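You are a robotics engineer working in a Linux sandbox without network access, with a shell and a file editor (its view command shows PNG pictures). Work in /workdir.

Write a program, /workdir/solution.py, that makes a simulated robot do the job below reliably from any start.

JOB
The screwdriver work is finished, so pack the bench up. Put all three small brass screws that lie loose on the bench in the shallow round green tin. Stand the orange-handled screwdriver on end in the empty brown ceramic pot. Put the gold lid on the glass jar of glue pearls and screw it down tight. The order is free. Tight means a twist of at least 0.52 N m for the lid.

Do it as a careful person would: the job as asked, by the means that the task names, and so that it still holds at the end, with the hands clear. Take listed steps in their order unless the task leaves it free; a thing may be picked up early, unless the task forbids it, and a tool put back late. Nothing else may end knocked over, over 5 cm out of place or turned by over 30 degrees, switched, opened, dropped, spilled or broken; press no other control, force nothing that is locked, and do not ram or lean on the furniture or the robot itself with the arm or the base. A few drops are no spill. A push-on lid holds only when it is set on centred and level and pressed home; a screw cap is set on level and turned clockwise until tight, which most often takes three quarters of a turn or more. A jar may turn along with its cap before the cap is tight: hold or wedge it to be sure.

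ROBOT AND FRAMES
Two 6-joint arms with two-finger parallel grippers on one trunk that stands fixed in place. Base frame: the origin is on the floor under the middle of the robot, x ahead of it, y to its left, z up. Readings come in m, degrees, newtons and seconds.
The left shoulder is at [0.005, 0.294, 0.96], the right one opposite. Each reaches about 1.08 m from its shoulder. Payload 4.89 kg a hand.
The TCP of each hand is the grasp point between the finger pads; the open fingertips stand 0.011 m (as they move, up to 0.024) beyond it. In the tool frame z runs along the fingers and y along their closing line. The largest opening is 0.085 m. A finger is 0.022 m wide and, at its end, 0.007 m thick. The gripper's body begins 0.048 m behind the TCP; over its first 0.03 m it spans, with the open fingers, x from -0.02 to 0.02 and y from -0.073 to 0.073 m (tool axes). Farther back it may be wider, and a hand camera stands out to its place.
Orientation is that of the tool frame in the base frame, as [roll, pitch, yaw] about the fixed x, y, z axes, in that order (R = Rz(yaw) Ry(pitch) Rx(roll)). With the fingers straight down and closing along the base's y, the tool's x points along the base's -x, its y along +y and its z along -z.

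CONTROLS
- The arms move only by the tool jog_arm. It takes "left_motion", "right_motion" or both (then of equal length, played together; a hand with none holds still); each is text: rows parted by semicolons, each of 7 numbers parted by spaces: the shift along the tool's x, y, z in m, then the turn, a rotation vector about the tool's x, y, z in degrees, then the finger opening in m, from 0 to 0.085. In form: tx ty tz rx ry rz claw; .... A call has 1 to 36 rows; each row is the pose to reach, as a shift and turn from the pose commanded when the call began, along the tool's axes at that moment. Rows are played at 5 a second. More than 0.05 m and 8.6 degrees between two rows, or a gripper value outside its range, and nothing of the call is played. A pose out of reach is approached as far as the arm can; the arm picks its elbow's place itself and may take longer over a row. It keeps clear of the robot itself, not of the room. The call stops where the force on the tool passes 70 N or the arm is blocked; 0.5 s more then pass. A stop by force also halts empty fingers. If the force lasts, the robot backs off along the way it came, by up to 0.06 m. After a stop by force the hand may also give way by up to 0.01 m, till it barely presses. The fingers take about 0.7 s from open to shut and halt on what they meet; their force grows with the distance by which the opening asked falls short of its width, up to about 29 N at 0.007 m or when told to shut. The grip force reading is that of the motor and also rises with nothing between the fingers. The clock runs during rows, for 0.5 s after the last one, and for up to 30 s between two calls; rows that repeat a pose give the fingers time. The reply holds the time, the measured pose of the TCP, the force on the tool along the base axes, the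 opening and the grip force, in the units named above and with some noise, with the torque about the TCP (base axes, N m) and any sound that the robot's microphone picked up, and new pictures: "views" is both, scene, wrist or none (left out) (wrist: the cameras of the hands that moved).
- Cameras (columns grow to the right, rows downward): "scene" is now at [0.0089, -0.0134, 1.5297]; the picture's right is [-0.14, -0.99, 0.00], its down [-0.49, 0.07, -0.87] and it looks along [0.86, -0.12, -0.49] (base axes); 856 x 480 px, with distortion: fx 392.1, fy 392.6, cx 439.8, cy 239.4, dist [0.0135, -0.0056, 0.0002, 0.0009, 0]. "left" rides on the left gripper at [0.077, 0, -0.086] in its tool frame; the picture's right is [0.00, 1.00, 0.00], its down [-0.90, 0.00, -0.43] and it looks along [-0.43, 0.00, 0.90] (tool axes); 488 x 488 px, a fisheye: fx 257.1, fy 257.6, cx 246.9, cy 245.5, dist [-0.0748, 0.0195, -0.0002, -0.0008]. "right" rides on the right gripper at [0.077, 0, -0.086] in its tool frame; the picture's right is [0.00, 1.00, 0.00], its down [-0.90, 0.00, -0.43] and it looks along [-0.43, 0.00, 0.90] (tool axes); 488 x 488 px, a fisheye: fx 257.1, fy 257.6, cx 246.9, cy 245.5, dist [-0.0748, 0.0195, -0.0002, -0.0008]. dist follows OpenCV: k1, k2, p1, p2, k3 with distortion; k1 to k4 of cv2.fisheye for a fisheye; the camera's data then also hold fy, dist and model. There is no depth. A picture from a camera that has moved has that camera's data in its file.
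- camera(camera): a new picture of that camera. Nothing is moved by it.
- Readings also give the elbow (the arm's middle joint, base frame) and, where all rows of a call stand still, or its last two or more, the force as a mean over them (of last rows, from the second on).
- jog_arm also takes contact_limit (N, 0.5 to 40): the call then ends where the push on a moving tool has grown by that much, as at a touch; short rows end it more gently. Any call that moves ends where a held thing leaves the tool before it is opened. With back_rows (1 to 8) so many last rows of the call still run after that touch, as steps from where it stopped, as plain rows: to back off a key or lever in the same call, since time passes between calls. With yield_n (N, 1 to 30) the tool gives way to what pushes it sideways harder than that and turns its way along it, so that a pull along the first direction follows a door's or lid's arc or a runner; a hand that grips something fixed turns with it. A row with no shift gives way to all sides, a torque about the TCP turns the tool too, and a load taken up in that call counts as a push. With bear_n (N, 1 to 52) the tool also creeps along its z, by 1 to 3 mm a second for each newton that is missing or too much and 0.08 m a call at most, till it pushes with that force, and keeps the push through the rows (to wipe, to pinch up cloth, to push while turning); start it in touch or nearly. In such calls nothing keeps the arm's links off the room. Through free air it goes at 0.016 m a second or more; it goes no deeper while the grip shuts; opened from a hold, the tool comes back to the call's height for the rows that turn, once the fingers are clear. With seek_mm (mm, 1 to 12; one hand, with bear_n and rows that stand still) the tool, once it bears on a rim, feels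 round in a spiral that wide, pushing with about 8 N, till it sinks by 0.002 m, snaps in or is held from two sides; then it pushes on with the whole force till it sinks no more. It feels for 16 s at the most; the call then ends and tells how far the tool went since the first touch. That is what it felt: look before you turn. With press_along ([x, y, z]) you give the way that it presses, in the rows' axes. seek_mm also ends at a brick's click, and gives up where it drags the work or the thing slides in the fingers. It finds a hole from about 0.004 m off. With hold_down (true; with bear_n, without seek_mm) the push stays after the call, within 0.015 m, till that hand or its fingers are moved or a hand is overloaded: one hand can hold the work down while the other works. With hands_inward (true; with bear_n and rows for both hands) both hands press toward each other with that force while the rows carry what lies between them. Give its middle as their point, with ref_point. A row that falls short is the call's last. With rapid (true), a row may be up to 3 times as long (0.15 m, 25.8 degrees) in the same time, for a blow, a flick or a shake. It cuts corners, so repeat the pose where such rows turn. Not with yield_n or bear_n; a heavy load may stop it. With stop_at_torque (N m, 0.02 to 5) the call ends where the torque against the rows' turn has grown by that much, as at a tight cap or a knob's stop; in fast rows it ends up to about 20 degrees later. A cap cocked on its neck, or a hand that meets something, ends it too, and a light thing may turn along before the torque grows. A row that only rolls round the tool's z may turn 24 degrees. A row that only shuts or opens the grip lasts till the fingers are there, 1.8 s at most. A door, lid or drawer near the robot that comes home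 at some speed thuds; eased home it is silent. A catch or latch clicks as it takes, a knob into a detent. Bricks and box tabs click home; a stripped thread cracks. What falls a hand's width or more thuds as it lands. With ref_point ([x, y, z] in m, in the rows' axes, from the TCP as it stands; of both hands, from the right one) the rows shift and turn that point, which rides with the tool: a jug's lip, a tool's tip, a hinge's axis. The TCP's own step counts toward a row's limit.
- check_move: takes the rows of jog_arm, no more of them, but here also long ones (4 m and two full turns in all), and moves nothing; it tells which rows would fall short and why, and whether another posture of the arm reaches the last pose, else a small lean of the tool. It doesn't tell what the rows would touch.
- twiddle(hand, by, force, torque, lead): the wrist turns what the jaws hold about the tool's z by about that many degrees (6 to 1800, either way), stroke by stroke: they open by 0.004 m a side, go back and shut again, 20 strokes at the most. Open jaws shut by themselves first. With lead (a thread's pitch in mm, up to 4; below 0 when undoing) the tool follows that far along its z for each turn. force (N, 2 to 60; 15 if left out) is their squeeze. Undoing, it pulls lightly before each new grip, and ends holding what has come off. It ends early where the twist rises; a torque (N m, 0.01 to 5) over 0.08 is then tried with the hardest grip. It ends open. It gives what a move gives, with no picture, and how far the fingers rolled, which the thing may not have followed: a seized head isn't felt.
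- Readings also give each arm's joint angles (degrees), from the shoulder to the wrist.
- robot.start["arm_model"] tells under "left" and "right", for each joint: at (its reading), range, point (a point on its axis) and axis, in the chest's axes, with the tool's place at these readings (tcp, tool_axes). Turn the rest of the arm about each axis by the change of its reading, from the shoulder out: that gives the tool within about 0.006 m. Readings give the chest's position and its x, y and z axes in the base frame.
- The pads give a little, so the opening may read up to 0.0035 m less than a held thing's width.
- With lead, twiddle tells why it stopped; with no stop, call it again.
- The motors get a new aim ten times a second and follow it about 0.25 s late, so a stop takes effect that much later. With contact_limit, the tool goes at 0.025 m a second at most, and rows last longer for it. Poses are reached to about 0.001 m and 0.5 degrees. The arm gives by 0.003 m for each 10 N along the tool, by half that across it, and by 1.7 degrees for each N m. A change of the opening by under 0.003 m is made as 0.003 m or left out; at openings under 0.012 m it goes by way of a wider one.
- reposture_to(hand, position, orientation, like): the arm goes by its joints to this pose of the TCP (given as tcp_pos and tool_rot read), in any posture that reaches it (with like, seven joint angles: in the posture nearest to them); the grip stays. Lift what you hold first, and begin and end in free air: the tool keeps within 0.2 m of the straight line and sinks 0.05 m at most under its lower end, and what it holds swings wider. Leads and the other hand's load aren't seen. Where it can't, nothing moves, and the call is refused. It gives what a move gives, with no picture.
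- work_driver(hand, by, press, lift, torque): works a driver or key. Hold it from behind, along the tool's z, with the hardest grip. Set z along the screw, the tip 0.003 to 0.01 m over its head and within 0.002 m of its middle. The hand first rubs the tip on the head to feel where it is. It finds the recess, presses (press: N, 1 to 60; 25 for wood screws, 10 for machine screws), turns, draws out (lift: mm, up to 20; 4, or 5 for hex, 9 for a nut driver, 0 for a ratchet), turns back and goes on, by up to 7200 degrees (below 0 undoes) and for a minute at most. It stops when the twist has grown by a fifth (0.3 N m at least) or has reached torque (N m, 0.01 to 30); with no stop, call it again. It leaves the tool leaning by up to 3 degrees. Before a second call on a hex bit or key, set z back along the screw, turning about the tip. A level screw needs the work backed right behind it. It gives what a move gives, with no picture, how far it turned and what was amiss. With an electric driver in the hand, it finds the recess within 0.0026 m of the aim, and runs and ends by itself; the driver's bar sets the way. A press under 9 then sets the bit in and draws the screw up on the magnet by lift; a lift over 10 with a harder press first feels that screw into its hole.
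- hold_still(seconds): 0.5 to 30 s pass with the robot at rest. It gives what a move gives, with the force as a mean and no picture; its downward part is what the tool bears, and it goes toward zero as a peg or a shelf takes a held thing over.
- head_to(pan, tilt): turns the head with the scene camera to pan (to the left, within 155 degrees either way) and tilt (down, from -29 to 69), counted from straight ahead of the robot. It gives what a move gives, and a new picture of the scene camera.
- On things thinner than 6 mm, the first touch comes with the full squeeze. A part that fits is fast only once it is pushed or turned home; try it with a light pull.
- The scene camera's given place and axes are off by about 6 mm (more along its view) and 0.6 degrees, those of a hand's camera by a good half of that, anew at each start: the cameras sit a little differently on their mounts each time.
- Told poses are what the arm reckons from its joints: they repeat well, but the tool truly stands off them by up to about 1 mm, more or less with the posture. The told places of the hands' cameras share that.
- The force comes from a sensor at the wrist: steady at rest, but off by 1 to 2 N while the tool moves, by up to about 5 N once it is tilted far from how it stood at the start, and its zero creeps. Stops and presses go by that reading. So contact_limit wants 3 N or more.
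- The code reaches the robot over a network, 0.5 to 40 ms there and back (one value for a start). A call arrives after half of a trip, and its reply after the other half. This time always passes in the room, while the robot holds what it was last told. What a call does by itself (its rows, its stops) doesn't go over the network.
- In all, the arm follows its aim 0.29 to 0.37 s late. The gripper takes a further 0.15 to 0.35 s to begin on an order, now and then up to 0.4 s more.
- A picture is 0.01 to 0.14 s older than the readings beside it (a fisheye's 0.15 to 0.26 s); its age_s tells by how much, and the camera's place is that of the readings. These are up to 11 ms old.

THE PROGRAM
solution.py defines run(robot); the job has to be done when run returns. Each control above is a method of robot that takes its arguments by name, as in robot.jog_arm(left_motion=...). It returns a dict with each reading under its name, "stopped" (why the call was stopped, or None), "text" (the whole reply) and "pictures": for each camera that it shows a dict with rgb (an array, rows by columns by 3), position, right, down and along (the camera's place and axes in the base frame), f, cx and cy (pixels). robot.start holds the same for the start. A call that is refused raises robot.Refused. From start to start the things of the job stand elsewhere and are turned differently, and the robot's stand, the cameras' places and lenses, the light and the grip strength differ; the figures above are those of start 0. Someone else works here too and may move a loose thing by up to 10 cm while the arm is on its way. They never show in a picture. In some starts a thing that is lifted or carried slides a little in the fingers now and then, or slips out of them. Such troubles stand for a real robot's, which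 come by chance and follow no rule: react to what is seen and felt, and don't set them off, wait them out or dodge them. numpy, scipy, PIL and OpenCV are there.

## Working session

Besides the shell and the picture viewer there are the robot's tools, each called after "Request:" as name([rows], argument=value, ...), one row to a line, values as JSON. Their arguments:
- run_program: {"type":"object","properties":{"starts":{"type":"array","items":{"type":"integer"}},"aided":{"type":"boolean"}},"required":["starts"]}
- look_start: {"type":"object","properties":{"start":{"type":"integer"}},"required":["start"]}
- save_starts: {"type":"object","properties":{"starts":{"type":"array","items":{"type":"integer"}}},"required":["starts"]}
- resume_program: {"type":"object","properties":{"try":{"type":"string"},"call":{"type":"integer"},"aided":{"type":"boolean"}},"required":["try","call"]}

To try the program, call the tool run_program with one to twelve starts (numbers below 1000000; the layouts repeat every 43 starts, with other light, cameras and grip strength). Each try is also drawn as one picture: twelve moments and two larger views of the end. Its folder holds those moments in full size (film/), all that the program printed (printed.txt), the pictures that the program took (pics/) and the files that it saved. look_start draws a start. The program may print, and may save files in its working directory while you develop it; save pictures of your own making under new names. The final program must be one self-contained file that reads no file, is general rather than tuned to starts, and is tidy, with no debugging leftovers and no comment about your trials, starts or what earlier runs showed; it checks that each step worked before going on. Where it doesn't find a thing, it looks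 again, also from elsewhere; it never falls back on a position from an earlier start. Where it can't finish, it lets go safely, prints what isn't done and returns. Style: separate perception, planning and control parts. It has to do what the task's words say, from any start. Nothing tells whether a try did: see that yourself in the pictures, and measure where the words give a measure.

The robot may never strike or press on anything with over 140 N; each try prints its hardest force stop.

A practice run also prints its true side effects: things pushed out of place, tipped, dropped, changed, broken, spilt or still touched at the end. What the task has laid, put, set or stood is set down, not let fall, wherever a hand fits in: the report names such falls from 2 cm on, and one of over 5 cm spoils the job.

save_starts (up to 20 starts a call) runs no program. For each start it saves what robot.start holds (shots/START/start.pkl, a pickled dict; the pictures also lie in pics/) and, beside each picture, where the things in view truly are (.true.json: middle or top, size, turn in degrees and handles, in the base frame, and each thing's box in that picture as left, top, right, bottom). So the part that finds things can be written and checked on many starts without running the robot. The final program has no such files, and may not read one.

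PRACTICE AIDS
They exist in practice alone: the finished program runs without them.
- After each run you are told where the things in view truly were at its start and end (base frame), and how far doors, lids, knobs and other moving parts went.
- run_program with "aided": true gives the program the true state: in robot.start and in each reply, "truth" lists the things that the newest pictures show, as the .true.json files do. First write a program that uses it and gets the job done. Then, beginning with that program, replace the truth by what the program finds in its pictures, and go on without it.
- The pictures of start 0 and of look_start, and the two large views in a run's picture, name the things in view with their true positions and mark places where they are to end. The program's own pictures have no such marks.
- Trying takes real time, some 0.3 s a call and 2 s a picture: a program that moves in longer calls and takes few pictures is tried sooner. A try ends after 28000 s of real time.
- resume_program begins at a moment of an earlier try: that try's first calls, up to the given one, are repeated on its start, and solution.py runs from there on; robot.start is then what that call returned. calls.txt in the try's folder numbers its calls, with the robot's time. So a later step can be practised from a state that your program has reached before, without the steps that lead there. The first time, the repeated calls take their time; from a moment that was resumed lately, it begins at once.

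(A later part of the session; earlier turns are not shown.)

```bash
cd /workdir && cp /tmp/src_038/*.py /tmp/ 2>/dev/null; cat /tmp/src_038/*.py > solution.py; for s in 34 77 120 163 38 81 124 167 37 80; do echo "=== $s"; grep -n -E "PINCH|^!!|cost|TIN" runs/039_start$s/trace.txt | grep -v -E "^[0-9]+:!! (pick|place|pack|inspect)" | sed -E 's/\{.*//' | cut -c1-150 | head -48; done
```

```text
=== 34
47:  TIN count 0 area 0 pic 12
50:  -> right (0.7797 -0.1899 0.0233 h72 l0 r0) o0.028 cost 0.1
57:  -> right (0.7797 -0.1904 0.0233 h72 l0 r0) o0.028 cost 0.0
62:  PINCH before pic 14 screw-tip in tool mm [10.4 -0.2 -5.4] yaw rel -1 tilt 0 z 0.005 w 0.0275
67:  PINCH after pic 15 screw-tip in tool mm [10.9  0.4 -4.8] yaw rel -1 tilt 3 z 0.005 w 0.0105
86:  TIN count 1 area 144 pic 17
89:  -> right (0.7130 -0.2178 0.0233 h77 l0 r0) o0.028 cost 0.2
96:  -> right (0.7130 -0.2168 0.0233 h77 l0 r0) o0.028 cost 0.2
101:  PINCH before pic 19 screw-tip in tool mm [-9.5  0.5 -5.5] yaw rel -179 tilt 0 z 0.005 w 0.0275
106:  PINCH after pic 20 screw-tip in tool mm [-9.4  0.1 -4.9] yaw rel -179 tilt 1 z 0.005 w 0.0105
125:  TIN count 2 area 281 pic 22
128:  -> right (0.8116 -0.0141 0.0263 h102 l-8 r-5) o0.028 cost 4.8
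135:  -> right (0.8123 -0.0135 0.0263 h101 l-8 r-5) o0.028 cost 4.7
140:  PINCH before pic 24 screw-tip in tool mm [7.  2.5 0.5] yaw rel -12 tilt 0 z 0.005 w 0.0279
145:  PINCH after pic 25 screw-tip in tool mm [ 7.3  2.5 -0.7] yaw rel -12 tilt 0 z 0.005 w 0.0105
164:  TIN count 3 area 430 pic 27
175:  -> right (0.7336 0.0627 0.0507 h-140 l-80 r0) t80/90 cost 2.8
177:  -> right (0.7382 0.0568 0.0507 h-140 l-80 r0) t80/90 cost 0.9
179:  -> left (0.7373 0.0658 0.0848 h-80 l0 r0) o0.085 cost 0.3
181:  -> right (0.7388 0.0862 0.0507 h-130 l-80 r0) t90/90 cost 0.6
183:  -> left (0.7373 0.0658 0.0848 h-80 l0 r0) o0.085 cost 0.3
185:  -> right (0.7088 0.0562 0.0507 h-130 l-80 r0) t90/90 cost 0.6
187:  -> left (0.7373 0.0658 0.0848 h-80 l0 r0) o0.085 cost 0.3
189:  -> right (0.7095 0.0857 0.0507 h-120 l-80 r0) t100/90 cost 1.0
191:  -> right (0.7677 0.0575 0.0507 h-150 l-80 r0) t70/90 cost 2.6
193:  -> left (0.7395 0.0343 0.0507 h120 l-80 r0) t160/90 cost 0.4
195:  -> left (0.7373 0.0658 0.0848 h-80 l0 r0) o0.085 cost 0.3
197:  -> right (0.7682 0.0868 0.0507 h-140 l-80 r0) t80/90 cost 0.8
199:  -> left (0.7103 0.0346 0.0507 h110 l-80 r0) t150/90 cost 0.6
201:  -> right (0.7674 0.0283 0.0507 h-160 l-80 r0) t60/90 cost 4.9
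203:  -> left (0.6774 0.0617 0.0507 h160 l-80 r0) t20/90 cost 0.8
205:  -> left (0.6771 0.0900 0.0507 h180 l-80 r0) t40/90 cost 0.2
207:  -> right (0.7688 0.1162 0.0507 h-130 l-80 r0) t90/90 cost 0.6
209:  -> right (0.6788 0.0262 0.0507 h-130 l-80 r0) t90/90 cost 2.4
211:  -> left (0.7395 0.0043 0.0507 h120 l-80 r0) t160/90 cost 0.1
213:  -> left (0.7373 0.0658 0.0848 h-80 l0 r0) o0.085 cost 0.3
215:  -> left (0.7103 0.0046 0.0507 h110 l-80 r0) t150/90 cost 0.3
218:  -> left (0.7373 0.0658 0.0848 h-80 l0 r0) o0.085 cost 0.3
225:  -> left (0.7378 0.0645 0.0848 h-80 l0 r0) o0.085 cost 0.0
237:  -> left (0.7188 0.2002 0.0213 h-80 l0 r0) o0.080 cost 0.2
244:  -> left (0.7191 0.1999 0.0213 h-80 l0 r0) o0.080 cost 0.0
271:  -> left (0.7395 0.0039 0.0507 h120 l-80 r0) t160/90 cost 0.1
328:  -> left (0.7412 -0.0007 0.0848 h-80 l0 r0) o0.085 cost 0.3
335:  -> left (0.7407 -0.0001 0.0848 h-80 l0 r0) o0.085 cost 0.0
=== 77
47:  TIN count 0 area 0 pic 12
50:  -> right (0.7135 -0.2178 0.0226 h77 l0 r0) o0.028 cost 0.1
57:  -> right (0.7145 -0.2174 0.0226 h80 l0 r0) o0.028 cost 0.0
62:  PINCH before pic 14 screw-tip in tool mm [-10.5   1.3  -5.4] yaw rel 178 tilt 0 z 0.005 w 0.0279
67:  PINCH after pic 15 screw-tip in tool mm [-10.7  -0.7  -4.7] yaw rel 176 tilt 27 z 0.005 w 0.0099
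86:  TIN count 1 area 114 pic 17
89:  -> right (0.7810 -0.1905 0.0226 h71 l0 r0) o0.028 cost 0.1
96:  -> right (0.7805 -0.1915 0.0226 h71 l0 r0) o0.028 cost 0.0
101:  PINCH before pic 19 screw-tip in tool mm [ 9.   0.3 -5.5] yaw rel 0 tilt 0 z 0.005 w 0.0279
106:  PINCH after pic 20 screw-tip in tool mm [ 9.1 -0.2 -4.7] yaw rel -1 tilt 2 z 0.005 w 0.0105
125:  TIN count 2 area 262 pic 22
128:  -> right (0.8126 -0.0123 0.0256 h91 l8 r-5) o0.028 cost 5.7
135:  -> right (0.8131 -0.0128 0.0256 h91 l8 r-5) o0.028 cost 6.0
140:  PINCH before pic 24 screw-tip in tool mm [13.6  0.8 -4.1] yaw rel -1 tilt 0 z 0.005 w 0.0276
145:  PINCH after pic 25 screw-tip in tool mm [14.  -0.  -4.3] yaw rel -2 tilt 1 z 0.005 w 0.0105
164:  TIN count 3 area 434 pic 27
175:  -> right (0.7343 0.0628 0.0500 h-140 l-80 r0) t80/90 cost 3.0
177:  -> right (0.7382 0.0568 0.0500 h-140 l-80 r0) t80/90 cost 1.1
179:  -> left (0.7381 0.0659 0.0841 h-80 l0 r0) o0.085 cost 0.3
181:  -> right (0.7388 0.0862 0.0500 h-130 l-80 r0) t90/90 cost 0.5
183:  -> left (0.7381 0.0659 0.0841 h-80 l0 r0) o0.085 cost 0.3
185:  -> right (0.7088 0.0562 0.0500 h-130 l-80 r0) t90/90 cost 0.8
187:  -> right (0.7677 0.0575 0.0500 h-150 l-80 r0) t70/90 cost 2.7
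189:  -> right (0.7095 0.0857 0.0500 h-120 l-80 r0) t100/90 cost 0.8
191:  -> left (0.7395 0.0343 0.0500 h120 l-80 r0) t160/90 cost 0.4
193:  -> left (0.7381 0.0659 0.0841 h-80 l0 r0) o0.085 cost 0.3
195:  -> right (0.7682 0.0868 0.0500 h-140 l-80 r0) t80/90 cost 0.7
197:  -> left (0.7103 0.0346 0.0500 h110 l-80 r0) t150/90 cost 0.6
199:  -> right (0.7674 0.0283 0.0500 h-160 l-80 r0) t60/90 cost 5.2
201:  -> left (0.6774 0.0617 0.0500 h160 l-80 r0) t20/90 cost 1.0
203:  -> left (0.6771 0.0900 0.0500 h180 l-80 r0) t40/90 cost 0.2
205:  -> right (0.7688 0.1162 0.0500 h-130 l-80 r0) t90/90 cost 0.5
207:  -> left (0.7395 0.0043 0.0500 h120 l-80 r0) t160/90 cost 0.1
209:  -> right (0.6788 0.0262 0.0500 h-130 l-80 r0) t90/90 cost 2.7
211:  -> left (0.7103 0.0046 0.0500 h110 l-80 r0) t150/90 cost 0.3
214:  -> left (0.7381 0.0659 0.0841 h-80 l0 r0) o0.085 cost 0.3
221:  -> left (0.7385 0.0651 0.0841 h-80 l0 r0) o0.085 cost 0.0
233:  -> left (0.7200 0.2012 0.0206 h-80 l0 r0) o0.080 cost 0.1
240:  -> left (0.7203 0.2006 0.0206 h-80 l0 r0) o0.080 cost 0.0
267:  -> left (0.7399 0.0360 0.0500 h120 l-80 r0) t160/90 cost 0.5
322:  -> left (0.7439 0.0304 0.0841 h-80 l0 r0) o0.085 cost 0.3
329:  -> left (0.7426 0.0317 0.0841 h-80 l0 r0) o0.085 cost 0.0
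=== 120
48:  TIN count 0 area 0 pic 12
51:  -> right (0.7135 -0.2183 0.0230 h77 l0 r0) o0.028 cost 0.1
58:  -> right (0.7130 -0.2179 0.0230 h80 l0 r0) o0.028 cost 0.0
63:  PINCH before pic 14 screw-tip in tool mm [-10.8  -0.2  -5.1] yaw rel 178 tilt 0 z 0.005 w 0.0288
68:  PINCH after pic 15 screw-tip in tool mm [-11.6  -1.   -4.6] yaw rel 177 tilt 4 z 0.005 w 0.0104
87:  TIN count 1 area 116 pic 17
90:  -> right (0.7805 -0.1920 0.0230 h71 l0 r0) o0.028 cost 0.1
97:  -> right (0.7792 -0.1909 0.0230 h72 l0 r0) o0.028 cost 0.0
102:  PINCH before pic 19 screw-tip in tool mm [ 9.  -0.8 -5.3] yaw rel -1 tilt 0 z 0.005 w 0.028
107:  PINCH after pic 20 screw-tip in tool mm [ 9.4  0.2 -4.6] yaw rel 0 tilt 6 z 0.005 w 0.0101
126:  TIN count 2 area 274 pic 22
129:  -> right (0.8152 -0.0249 0.0249 h154 l-8 r-5) o0.044 cost 5.8
136:  -> right (0.8147 -0.0264 0.0249 h154 l-8 r-5) o0.044 cost 5.6
141:  PINCH before pic 24 screw-tip in tool mm [-4.3 -0.4 -2.8] yaw rel -66 tilt 0 z 0.005 w 0.044
148:  PINCH after pic 25 screw-tip in tool mm [-3.7  5.5  0. ] yaw rel -60 tilt 5 z 0.005 w 0.0151
152:  -> right (0.8142 -0.0260 0.0231 h167 l0 r-5) o0.048 cost 6.8
159:  -> right (0.8112 -0.0305 0.0231 h167 l0 r-5) o0.048 cost 6.0
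164:  PINCH before pic 27 screw-tip in tool mm [-0.4 -0.7 -5.4] yaw rel -72 tilt 9 z 0.005 w 0.0487
169:  PINCH after pic 28 screw-tip in tool mm [-0.2 -0.5 -3.7] yaw rel -73 tilt 9 z 0.005 w 0.0308
173:  -> right (0.8112 -0.0305 0.0231 h-13 l0 r5) o0.048 cost 7.3
180:  -> right (0.8112 -0.0300 0.0231 h-13 l0 r5) o0.048 cost 6.5
185:  PINCH before pic 30 screw-tip in tool mm [ 0.3 -0.5 -5.2] yaw rel 107 tilt 9 z 0.005 w 0.0484
190:  PINCH after pic 31 screw-tip in tool mm [ 0.2  1.  -4. ] yaw rel 107 tilt 9 z 0.005 w 0.0305
194:  -> right (0.8125 -0.0269 0.0244 h2 l8 r-5) o0.048 cost 7.8
201:  -> right (0.8122 -0.0273 0.0244 h11 l8 r-5) o0.048 cost 7.4
206:  PINCH before pic 33 screw-tip in tool mm [ 4.6 -0.7 -4.2] yaw rel 84 tilt 9 z 0.005 w 0.0479
211:  PINCH after pic 34 screw-tip in tool mm [ 4.7 -2.6 -2.8] yaw rel 84 tilt 9 z 0.005 w 0.0308
261:  TIN count 2 area 279 pic 47
264:  -> right (0.8135 -0.0299 0.0252 h-11 l16 r5) o0.048 cost 9.5
271:  -> right (0.8121 -0.0275 0.0244 h177 l-8 r5) o0.048 cost 9.9
278:  -> right (0.8108 -0.0311 0.0231 h174 l0 r-5) o0.048 cost 8.3
285:  -> right (0.8113 -0.0316 0.0231 h174 l0 r-5) o0.048 cost 8.5
290:  PINCH before pic 51 screw-tip in tool mm [-0.3  0.1 -5. ] yaw rel -80 tilt 9 z 0.005 w 0.0484
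295:  PINCH after pic 52 screw-tip in tool mm [-0.  -0.2 -3.9] yaw rel -80 tilt 9 z 0.005 w 0.0311
299:  -> right (0.8132 -0.0318 0.0252 h174 l-16 r-5) o0.048 cost 9.2
=== 163
46:  TIN count 0 area 0 pic 12
49:  -> right (0.7142 -0.2178 0.0229 h78 l0 r0) o0.028 cost 0.1
56:  -> right (0.7135 -0.2173 0.0229 h77 l0 r0) o0.028 cost 0.0
61:  PINCH before pic 14 screw-tip in tool mm [-10.3   0.9  -5.9] yaw rel -179 tilt 0 z 0.005 w 0.0285
66:  PINCH after pic 15 screw-tip in tool mm [-10.5   0.8  -5.5] yaw rel -179 tilt 1 z 0.005 w 0.0104
85:  TIN count 1 area 118 pic 17
88:  -> right (0.7810 -0.1910 0.0229 h71 l0 r0) o0.028 cost 0.1
95:  -> right (0.7802 -0.1904 0.0229 h72 l0 r0) o0.028 cost 0.0
100:  PINCH before pic 19 screw-tip in tool mm [10.1  0.3 -6. ] yaw rel -1 tilt 0 z 0.005 w 0.028
105:  PINCH after pic 20 screw-tip in tool mm [ 9.3  0.2 -5.4] yaw rel -2 tilt 1 z 0.005 w 0.0104
124:  TIN count 2 area 276 pic 22
127:  -> right (0.8126 -0.0136 0.0259 h102 l-8 r-5) o0.028 cost 4.8
134:  -> right (0.8133 -0.0145 0.0259 h101 l-8 r-5) o0.028 cost 5.3
139:  PINCH before pic 24 screw-tip in tool mm [7.1 2.8 0.6] yaw rel -12 tilt 0 z 0.005 w 0.0285
144:  PINCH after pic 25 screw-tip in tool mm [ 7.4  2.7 -0.7] yaw rel -12 tilt 1 z 0.005 w 0.0104
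163:  TIN count 3 area 449 pic 27
174:  -> right (0.7346 0.0639 0.0503 h-140 l-80 r0) t80/90 cost 3.1
176:  -> right (0.7382 0.0568 0.0503 h-140 l-80 r0) t80/90 cost 1.1
178:  -> left (0.7383 0.0670 0.0844 h-80 l0 r0) o0.085 cost 0.3
180:  -> right (0.7388 0.0862 0.0503 h-130 l-80 r0) t90/90 cost 0.5
182:  -> left (0.7383 0.0670 0.0844 h-80 l0 r0) o0.085 cost 0.3
184:  -> right (0.7088 0.0562 0.0503 h-130 l-80 r0) t90/90 cost 0.7
186:  -> right (0.7677 0.0575 0.0503 h-150 l-80 r0) t70/90 cost 2.8
188:  -> right (0.7095 0.0857 0.0503 h-120 l-80 r0) t100/90 cost 0.8
190:  -> left (0.7395 0.0343 0.0503 h120 l-80 r0) t160/90 cost 0.4
192:  -> right (0.7682 0.0868 0.0503 h-140 l-80 r0) t80/90 cost 1.0
194:  -> left (0.7103 0.0346 0.0503 h110 l-80 r0) t150/90 cost 0.6
196:  -> right (0.7674 0.0283 0.0503 h-160 l-80 r0) t60/90 cost 5.1
198:  -> left (0.6774 0.0617 0.0503 h160 l-80 r0) t20/90 cost 0.7
200:  -> left (0.6771 0.0900 0.0503 h180 l-80 r0) t40/90 cost 0.2
202:  -> right (0.7688 0.1162 0.0503 h-130 l-80 r0) t90/90 cost 0.5
204:  -> left (0.7395 0.0043 0.0503 h120 l-80 r0) t160/90 cost 0.0
206:  -> left (0.7383 0.0670 0.0844 h-80 l0 r0) o0.085 cost 0.3
208:  -> right (0.6795 0.0257 0.0503 h-120 l-80 r0) t100/90 cost 2.8
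211:  -> left (0.7383 0.0670 0.0844 h-80 l0 r0) o0.085 cost 0.3
218:  -> left (0.7385 0.0651 0.0844 h-80 l0 r0) o0.085 cost 0.0
230:  -> left (0.7199 0.2015 0.0209 h-80 l0 r0) o0.080 cost 0.2
237:  -> left (0.7210 0.2006 0.0209 h-80 l0 r0) o0.080 cost 0.0
274:  -> left (0.7398 0.0052 0.0503 h120 l-80 r0) t160/90 cost 0.0
330:  -> left (0.7422 -0.0023 0.0844 h-80 l0 r0) o0.085 cost 0.3
337:  -> left (0.7416 0.0012 0.0844 h-80 l0 r0) o0.085 cost 0.0
=== 38
47:  TIN count 0 area 0 pic 12
50:  -> right (0.7491 0.0291 0.0253 h147 l-8 r0) o0.028 cost 0.5
57:  -> right (0.7481 0.0286 0.0253 h147 l-8 r0) o0.028 cost 0.1
62:  PINCH before pic 14 screw-tip in tool mm [ 5.7 -1.4 -4.1] yaw rel -2 tilt 0 z 0.005 w 0.0275
67:  PINCH after pic 15 screw-tip in tool mm [ 5.6 -0.5 -3.6] yaw rel -2 tilt 18 z 0.005 w 0.0105
86:  TIN count 1 area 126 pic 17
89:  -> right (0.8336 -0.1719 0.0270 h94 l8 r-5) o0.028 cost 0.8
96:  -> right (0.8326 -0.1721 0.0257 h94 l0 r-5) o0.028 cost 0.7
101:  PINCH before pic 19 screw-tip in tool mm [ 9.2 -0.9 -4.7] yaw rel 1 tilt 0 z 0.005 w 0.0275
106:  PINCH after pic 20 screw-tip in tool mm [10.2 -1.  -4.9] yaw rel 4 tilt 3 z 0.005 w 0.0105
126:  TIN count 2 area 282 pic 22
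129:  -> right (1.0330 -0.1245 0.0258 h-156 l-32 r5) o0.052 cost 6.7
136:  -> right (1.0329 -0.1247 0.0235 h-158 l-32 r0) o0.052 cost 6.2
142:  -> right (1.0400 -0.1095 0.0252 h-147 l-40 r-5) o0.052 cost 11.5
149:  -> right (1.0407 -0.1101 0.0252 h-148 l-40 r-5) o0.052 cost 10.7
154:  PINCH before pic 25 screw-tip in tool mm [-15.5   4.7 -13.4] yaw rel 28 tilt 0 z 0.005 w 0.0524
162:  PINCH after pic 26 screw-tip in tool mm [-16.4   2.6 -11.9] yaw rel 29 tilt 0 z 0.005 w 0.0163
166:  -> right (1.0331 -0.1251 0.0235 h-159 l-32 r0) o0.052 cost 12.6
173:  -> right (1.0329 -0.1247 0.0235 h-158 l-32 r0) o0.052 cost 13.2
179:  -> right (1.0358 -0.1188 0.0284 h170 l-32 r-10) o0.048 cost 14.6
187:  -> right (1.0325 -0.1149 0.0260 h-180 l-40 r5) o0.044 cost 11.1
194:  -> right (1.0348 -0.1183 0.0284 h172 l-32 r-10) o0.048 cost 13.0
201:  -> right (1.0325 -0.1149 0.0260 h-180 l-40 r5) o0.044 cost 11.1
208:  -> right (1.0348 -0.1188 0.0284 h170 l-32 r-10) o0.048 cost 13.7
259:  TIN count 2 area 286 pic 45
262:  -> right (1.0352 -0.1200 0.0288 h172 l-32 r-10) o0.040 cost 13.6
269:  -> right (1.0330 -0.1139 0.0260 h-180 l-40 r5) o0.044 cost 13.8
276:  -> right (1.0348 -0.1183 0.0284 h170 l-32 r-10) o0.048 cost 13.7
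283:  -> right (1.0352 -0.1192 0.0284 h169 l-32 r-10) o0.048 cost 14.2
288:  PINCH before pic 49 screw-tip in tool mm [-10.2  -2.1  -4.8] yaw rel 69 tilt 0 z 0.005 w 0.049
291:  PINCH after pic 50 screw-tip in tool mm [-10.1  -3.6  -4.2] yaw rel 69 tilt 0 z 0.005 w 0.0435
295:  -> right (1.0325 -0.1134 0.0277 h-178 l-40 r10) o0.044 cost 14.8
302:  -> right (1.0348 -0.1183 0.0284 h170 l-32 r-10) o0.048 cost 14.7
309:  -> right (1.0325 -0.1129 0.0277 h-178 l-40 r10) o0.044 cost 14.8
316:  -> right (1.0348 -0.1178 0.0284 h170 l-32 r-10) o0.048 cost 14.7
323:  -> right (1.0325 -0.1134 0.0277 h-178 l-40 r10) o0.044 cost 14.8
=== 81
48:  TIN count 0 area 0 pic 12
51:  -> right (0.7481 0.0316 0.0243 h147 l-8 r0) o0.028 cost 0.4
58:  -> right (0.7492 0.0303 0.0243 h145 l-8 r0) o0.028 cost 0.1
63:  PINCH before pic 14 screw-tip in tool mm [ 5.8 -0.1 -3.6] yaw rel 0 tilt 0 z 0.005 w 0.0283
68:  PINCH after pic 15 screw-tip in tool mm [ 6.1  0.2 -3.1] yaw rel 1 tilt 1 z 0.005 w 0.0104
87:  TIN count 1 area 134 pic 17
90:  -> right (0.8357 -0.1707 0.0243 h95 l-8 r0) o0.028 cost 0.6
97:  -> right (0.8350 -0.1718 0.0243 h97 l-8 r0) o0.028 cost 0.4
102:  PINCH before pic 19 screw-tip in tool mm [80.1 23.4 10.1] yaw rel 143 tilt 162 z 0.002 w 0.0277
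107:  PINCH after pic 20 screw-tip in tool mm [80.2 23.2 10.1] yaw rel 143 tilt 162 z 0.002 w 0.0
111:  -> right (0.8330 -0.1706 0.0260 h97 l8 r-5) o0.028 cost 0.8
116:!! relocate the screw does not show where it was expected 
122:!! relocate the screw does not show where it was expected 
127:!! relocate the screw does not show where it was expected 
132:!! relocate the screw does not show where it was expected 
180:  TIN count 1 area 140 pic 37
183:  -> right (0.8173 -0.2679 0.0230 h62 l0 r0) o0.028 cost 0.5
190:  -> right (0.8173 -0.2674 0.0230 h62 l0 r0) o0.028 cost 0.4
195:  PINCH before pic 39 screw-tip in tool mm [-10.    0.   -2.8] yaw rel 178 tilt 162 z 0.002 w 0.0283
200:  PINCH after pic 40 screw-tip in tool mm [-9.3 -1.5 -2.1] yaw rel 178 tilt 159 z 0.002 w 0.0104
219:  TIN count 2 area 284 pic 42
222:  -> right (1.0335 -0.1220 0.0248 h24 l32 r-5) o0.052 cost 7.4
229:  -> right (1.0364 -0.1173 0.0250 h-159 l-40 r-5) o0.044 cost 8.2
236:  -> right (1.0349 -0.1237 0.0224 h-158 l-32 r0) o0.052 cost 6.3
242:  -> right (1.0343 -0.1223 0.0248 h22 l32 r-5) o0.052 cost 10.1
249:  -> right (1.0363 -0.1186 0.0255 h-145 l-40 r-5) o0.036 cost 11.1
254:!! relocate the screw does not show where it was expected 
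262:  -> right (1.0338 -0.1223 0.0248 h22 l32 r-5) o0.052 cost 10.0
268:  -> right (1.0354 -0.1198 0.0258 h-147 l-40 r-5) o0.032 cost 13.9
273:!! relocate the screw does not show where it was expected 
281:  -> right (1.0361 -0.1199 0.0258 h-145 l-40 r-5) o0.032 cost 13.1
286:  PINCH before pic 50 screw-tip in tool mm [-9.8 -1.  -5.4] yaw rel 25 tilt 0 z 0.005 w 0.0319
292:  PINCH after pic 51 screw-tip in tool mm [-10.1   0.6  -5.2] yaw rel 1 tilt 1 z 0.005 w 0.0039
311:  TIN count 3 area 475 pic 53
324:  -> right (0.7868 0.1162 0.0504 h-130 l-80 r0) t90/90 cost 0.0
326:  -> left (0.8238 0.1087 0.0845 h-80 l0 r0) o0.085 cost 0.3
329:  -> left (0.8238 0.1087 0.0845 h-80 l0 r0) o0.085 cost 0.3
336:  -> left (0.8239 0.1068 0.0845 h-80 l0 r0) o0.085 cost 0.0
348:  -> left (0.7700 0.2513 0.0210 h-80 l0 r0) o0.080 cost 0.1
355:  -> left (0.7702 0.2504 0.0210 h-80 l0 r0) o0.080 cost 0.0
366:!! seal_jar the lid slipped in the fingers 
=== 124
47:  TIN count 0 area 0 pic 12
50:  -> right (0.7486 0.0300 0.0254 h145 l-16 r0) o0.028 cost 0.6
57:  -> right (0.7486 0.0320 0.0254 h145 l-16 r0) o0.028 cost 0.3
62:  PINCH before pic 14 screw-tip in tool mm [ 4.5  1.5 -1.3] yaw rel 0 tilt 0 z 0.005 w 0.0281
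67:  PINCH after pic 15 screw-tip in tool mm [ 4.8  0.1 -0.7] yaw rel 0 tilt 25 z 0.005 w 0.0103
86:  TIN count 1 area 145 pic 17
89:  -> right (0.8341 -0.1706 0.0250 h94 l0 r-5) o0.028 cost 0.8
96:  -> right (0.8350 -0.1698 0.0246 h97 l-8 r0) o0.028 cost 0.7
101:  PINCH before pic 19 screw-tip in tool mm [ 9.3  1.  -2.5] yaw rel -2 tilt 0 z 0.005 w 0.0281
106:  PINCH after pic 20 screw-tip in tool mm [ 9.4  0.7 -2. ] yaw rel -2 tilt 1 z 0.005 w 0.0103
125:  TIN count 2 area 282 pic 22
128:  -> right (1.0346 -0.1227 0.0228 h-153 l-32 r0) o0.052 cost 7.3
136:  -> right (1.0339 -0.1228 0.0251 h-161 l-32 r-5) o0.052 cost 5.3
142:  -> right (1.0316 -0.1215 0.0266 h-138 l-32 r5) o0.036 cost 7.9
149:  -> right (1.0314 -0.1262 0.0258 h-147 l-40 r-5) o0.036 cost 8.5
155:  -> right (1.0332 -0.1225 0.0240 h-158 l-32 r0) o0.044 cost 12.9
162:  -> right (1.0342 -0.1230 0.0251 h-159 l-32 r-5) o0.052 cost 12.1
168:  -> right (1.0313 -0.1261 0.0249 h-126 l-40 r0) o0.028 cost 13.8
175:  -> right (1.0340 -0.1119 0.0253 h-180 l-40 r5) o0.044 cost 11.8
183:  -> right (1.0293 -0.1271 0.0269 h45 l32 r-5) o0.032 cost 13.3
190:  -> right (1.0311 -0.1249 0.0266 h45 l32 r-5) o0.036 cost 12.6
241:  TIN count 2 area 290 pic 41
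244:  -> right (1.0358 -0.1168 0.0277 h172 l-32 r-10) o0.048 cost 13.2
251:  -> right (1.0340 -0.1119 0.0253 h-180 l-40 r5) o0.044 cost 10.8
258:  -> right (1.0340 -0.1094 0.0270 h-178 l-40 r10) o0.044 cost 14.4
263:  PINCH before pic 44 screw-tip in tool mm [-10.7   0.3  -3.8] yaw rel 68 tilt 0 z 0.005 w 0.0437
271:  PINCH after pic 45 screw-tip in tool mm [-16.2  -0.3  -5.7] yaw rel 14 tilt 140 z 0.002 w 0.0039
291:  TIN count 3 area 464 pic 47
304:  -> right (0.7872 0.1191 0.0507 h-170 l-80 r0) t50/90 cost 0.0
306:  -> left (0.8216 0.1066 0.0848 h-80 l0 r0) o0.085 cost 0.3
308:  -> right (0.7877 0.0875 0.0507 h-150 l-80 r0) t70/90 cost 0.0
311:  -> left (0.8216 0.1066 0.0848 h-80 l0 r0) o0.085 cost 0.3
318:  -> left (0.8218 0.1046 0.0848 h-80 l0 r0) o0.085 cost 0.0
330:  -> left (0.7687 0.2488 0.0213 h-80 l0 r0) o0.080 cost 0.1
337:  -> left (0.7688 0.2481 0.0213 h-80 l0 r0) o0.080 cost 0.0
374:  -> right (0.7866 0.1182 0.0507 h-140 l-80 r0) t80/90 cost 0.0
=== 167
48:  TIN count 0 area 0 pic 12
51:  -> right (0.7481 0.0306 0.0246 h147 l-8 r0) o0.028 cost 0.4
58:  -> right (0.7481 0.0296 0.0246 h147 l-8 r0) o0.028 cost 0.1
63:  PINCH before pic 14 screw-tip in tool mm [ 6.8 -0.3 -2.8] yaw rel -2 tilt 0 z 0.005 w 0.0281
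68:  PINCH after pic 15 screw-tip in tool mm [ 7.6  0.5 -2.1] yaw rel 0 tilt 6 z 0.005 w 0.0104
87:  TIN count 1 area 136 pic 17
90:  -> right (0.8339 -0.1717 0.0250 h95 l0 r-5) o0.028 cost 0.6
97:  -> right (0.8326 -0.1713 0.0250 h97 l0 r-5) o0.028 cost 0.5
102:  PINCH before pic 19 screw-tip in tool mm [ 9.4 -1.1 -3.6] yaw rel -2 tilt 0 z 0.005 w 0.0284
107:  PINCH after pic 20 screw-tip in tool mm [ 9.9  0.4 -3.9] yaw rel -1 tilt 20 z 0.005 w 0.0104
127:  TIN count 2 area 280 pic 22
130:  -> right (1.0347 -0.1238 0.0239 h-154 l-32 r0) o0.044 cost 7.2
137:  -> right (1.0347 -0.1255 0.0251 h-159 l-32 r-5) o0.052 cost 5.8
143:  -> right (1.0378 -0.1155 0.0258 h-148 l-40 r-5) o0.036 cost 10.5
150:  -> right (1.0345 -0.1139 0.0253 h-180 l-40 r5) o0.044 cost 10.2
158:  -> right (1.0320 -0.1237 0.0266 h33 l32 r-5) o0.036 cost 11.9
165:  -> right (1.0318 -0.1234 0.0266 h35 l32 r-5) o0.036 cost 11.4
171:  -> right (1.0363 -0.1178 0.0276 h172 l-32 r-10) o0.048 cost 14.5
178:  -> right (1.0340 -0.1139 0.0253 h-180 l-40 r5) o0.044 cost 11.2
185:  -> right (1.0373 -0.1178 0.0276 h170 l-32 r-10) o0.048 cost 14.5
192:  -> right (1.0345 -0.1134 0.0253 h-180 l-40 r5) o0.044 cost 11.1
199:  -> right (1.0340 -0.1124 0.0270 h-178 l-40 r10) o0.044 cost 13.8
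204:  PINCH before pic 31 screw-tip in tool mm [-10.7  -2.5  -4. ] yaw rel 68 tilt 0 z 0.005 w 0.0441
212:  PINCH after pic 32 screw-tip in tool mm [-11.3  -0.9  -2.4] yaw rel 25 tilt 48 z 0.005 w 0.0032
264:  TIN count 2 area 258 pic 45
267:  -> right (1.0278 -0.1208 0.0266 h173 l-32 r-5) o0.036 cost 9.2
274:  -> right (1.0279 -0.1222 0.0270 h174 l-32 r-5) o0.028 cost 8.1
279:  PINCH before pic 47 screw-tip in tool mm [-2.1 -4.6  1.6] yaw rel 23 tilt 45 z 0.005 w 0.0275
284:  PINCH after pic 48 screw-tip in tool mm [-1.9 -4.7  1.5] yaw rel 29 tilt 65 z 0.005 w 0.0104
304:  TIN count 3 area 398 pic 50
317:  -> right (0.7888 0.1162 0.0506 h-130 l-80 r0) t90/90 cost 0.0
319:  -> left (0.8248 0.1076 0.0848 h-40 l0 r0) o0.085 cost 0.3
321:  -> right (0.7874 0.0883 0.0506 h-160 l-80 r0) t60/90 cost 0.0
324:  -> left (0.8248 0.1076 0.0848 h-40 l0 r0) o0.085 cost 0.3
331:  -> left (0.8247 0.1067 0.0848 h-40 l0 r0) o0.085 cost 0.0
343:  -> left (0.7706 0.2501 0.0213 h-10 l0 r0) o0.080 cost 0.1
350:  -> left (0.7723 0.2504 0.0213 h-10 l0 r0) o0.080 cost 0.0
377:  -> right (0.7885 0.1195 0.0506 h-160 l-80 r0) t60/90 cost 0.0
=== 37
48:  TIN count 0 area 0 pic 12
51:  -> right (0.7684 0.1075 0.0227 h84 l0 r-5) o0.056 cost 3.6
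56:!! relocate the screw does not show where it was expected 
64:  -> right (0.7707 0.1067 0.0227 h85 l0 r-5) o0.056 cost 4.3
69:  PINCH before pic 15 screw-tip in tool mm [-9.7 -7.3 -6.2] yaw rel 135 tilt 0 z 0.005 w 0.0565
74:  PINCH after pic 16 screw-tip in tool mm [-10.1  -8.4  -4.2] yaw rel 135 tilt 0 z 0.005 w 0.0392
78:  -> right (0.7897 0.1250 0.0256 h62 l8 r-5) o0.044 cost 4.5
85:  -> right (0.7838 0.1195 0.0256 h69 l8 r-5) o0.044 cost 4.9
90:  PINCH before pic 18 screw-tip in tool mm [ 7.4  2.2 -5. ] yaw rel 151 tilt 0 z 0.005 w 0.0443
96:  PINCH after pic 19 screw-tip in tool mm [ 7.5  0.8 -3.5] yaw rel 151 tilt 0 z 0.005 w 0.0209
100:  -> right (0.7777 0.1156 0.0268 h-100 l0 r10) o0.040 cost 5.7
107:  -> right (0.7783 0.1163 0.0268 h-104 l0 r10) o0.040 cost 4.9
112:  PINCH before pic 21 screw-tip in tool mm [-0.2 -0.6 -2.7] yaw rel -36 tilt 0 z 0.005 w 0.0407
119:  PINCH after pic 22 screw-tip in tool mm [-2.   0.4 -2.2] yaw rel -3 tilt 10 z 0.005 w 0.0065
173:  TIN count 0 area 0 pic 35
176:  -> right (0.6657 -0.1265 0.0238 h89 l0 r0) o0.028 cost 0.1
183:  -> right (0.6657 -0.1255 0.0238 h89 l0 r0) o0.028 cost 0.0
188:  PINCH before pic 37 screw-tip in tool mm [11.6  1.6 -5.6] yaw rel -2 tilt 0 z 0.005 w 0.0281
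193:  PINCH after pic 38 screw-tip in tool mm [12.6  1.  -5.1] yaw rel -3 tilt 11 z 0.005 w 0.0104
212:  TIN count 1 area 130 pic 40
215:  -> right (0.6910 -0.0777 0.0238 h176 l0 r0) o0.028 cost 0.3
222:  -> right (0.6905 -0.0777 0.0238 h176 l0 r0) o0.028 cost 0.0
227:  PINCH before pic 42 screw-tip in tool mm [-11.3   0.4  -5.6] yaw rel -180 tilt 0 z 0.005 w 0.0284
232:  PINCH after pic 43 screw-tip in tool mm [-12.1   0.1  -4.9] yaw rel -179 tilt 1 z 0.005 w 0.0104
251:  TIN count 2 area 240 pic 45
254:  -> right (0.6466 -0.0125 0.0238 h179 l0 r0) o0.028 cost 1.7
261:  -> right (0.6517 -0.0120 0.0238 h-177 l0 r0) o0.028 cost 1.5
266:  PINCH before pic 47 screw-tip in tool mm [ 4.8  0.6 -4.6] yaw rel 3 tilt 62 z 0.004 w 0.0284
271:  PINCH after pic 48 screw-tip in tool mm [ 5.1  0.2 -4. ] yaw rel 1 tilt 69 z 0.004 w 0.0104
291:  TIN count 3 area 398 pic 50
304:  -> right (0.7862 0.2068 0.0511 h-140 l-80 r0) t80/90 cost 5.7
306:  -> left (0.7710 0.3841 0.0853 h-80 l0 r0) o0.085 cost 0.2
308:  -> right (0.7857 0.1775 0.0511 h-150 l-80 r0) t70/90 cost 4.7
310:  -> left (0.7710 0.3841 0.0853 h-80 l0 r0) o0.085 cost 0.2
314:  -> right (0.6954 0.0283 0.0511 h-160 l-80 r0) t60/90 cost 0.0
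316:  -> left (0.7710 0.3841 0.0853 h-20 l0 r0) o0.085 cost 0.2
319:  -> left (0.7710 0.3841 0.0853 h-20 l0 r0) o0.085 cost 0.2
326:  -> left (0.7702 0.3843 0.0853 h-20 l0 r0) o0.085 cost 0.0
339:  -> left (0.7695 0.3011 0.0218 h-10 l0 r0) o0.080 cost 0.1
346:  -> left (0.7716 0.3009 0.0218 h-10 l0 r0) o0.080 cost 0.0
=== 80
47:  TIN count 0 area 0 pic 12
50:  -> right (0.6647 -0.1270 0.0235 h86 l0 r0) o0.028 cost 0.1
57:  -> right (0.6627 -0.1275 0.0235 h89 l0 r0) o0.028 cost 0.0
62:  PINCH before pic 14 screw-tip in tool mm [10.8 -2.  -6.7] yaw rel -2 tilt 0 z 0.005 w 0.028
67:  PINCH after pic 15 screw-tip in tool mm [11.1 -0.4 -6.2] yaw rel 0 tilt 5 z 0.005 w 0.0104
86:  TIN count 1 area 131 pic 17
89:  -> right (0.6885 -0.0774 0.0235 h177 l0 r0) o0.028 cost 0.3
96:  -> right (0.6885 -0.0799 0.0235 h174 l0 r0) o0.028 cost 0.0
101:  PINCH before pic 19 screw-tip in tool mm [-9.2 -1.8 -6.7] yaw rel -178 tilt 0 z 0.005 w 0.028
106:  PINCH after pic 20 screw-tip in tool mm [-9.8  0.1 -6.2] yaw rel -178 tilt 25 z 0.005 w 0.0104
125:  TIN count 2 area 278 pic 22
128:  -> right (0.7727 0.1083 0.0230 h84 l0 r-5) o0.052 cost 4.8
133:!! relocate the screw does not show where it was expected 
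141:  -> right (0.7717 0.1078 0.0230 h84 l0 r-5) o0.052 cost 4.9
146:  PINCH before pic 25 screw-tip in tool mm [-8.7 -6.7 -7.6] yaw rel 137 tilt 0 z 0.005 w 0.0529
149:  PINCH after pic 26 screw-tip in tool mm [-8.9 -7.8 -6.5] yaw rel 137 tilt 0 z 0.005 w 0.0465
153:  -> right (0.7717 0.1078 0.0230 h-96 l0 r5) o0.052 cost 5.8
161:  -> right (0.7718 0.1081 0.0230 h-95 l0 r5) o0.052 cost 5.1
166:  PINCH before pic 28 screw-tip in tool mm [ 8.7  7.3 -7. ] yaw rel -45 tilt 0 z 0.005 w 0.0529
172:  PINCH after pic 29 screw-tip in tool mm [ 8.6  8.9 -5. ] yaw rel -46 tilt 0 z 0.005 w 0.0288
176:  -> right (0.7771 0.1122 0.0276 h-76 l8 r10) o0.044 cost 6.5
183:  -> right (0.7871 0.1249 0.0253 h-114 l-8 r5) o0.044 cost 6.0
190:  -> right (0.7761 0.1118 0.0276 h-77 l8 r10) o0.044 cost 6.6
197:  -> right (0.7861 0.1244 0.0253 h-114 l-8 r5) o0.044 cost 6.2
204:  -> right (0.7766 0.1123 0.0276 h-77 l8 r10) o0.044 cost 6.6
259:  TIN count 2 area 281 pic 47
262:  -> right (0.7786 0.1133 0.0276 h103 l-8 r-10) o0.044 cost 6.8
269:  -> right (0.7760 0.1125 0.0276 h99 l-8 r-10) o0.044 cost 6.8
274:  PINCH before pic 49 screw-tip in tool mm [-6.2 -2.4 -3.5] yaw rel 120 tilt 0 z 0.005 w 0.0448
282:  PINCH after pic 50 screw-tip in tool mm [  3.2 -11.    3.2] yaw rel 99 tilt 78 z 0.004 w 0.0036
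```

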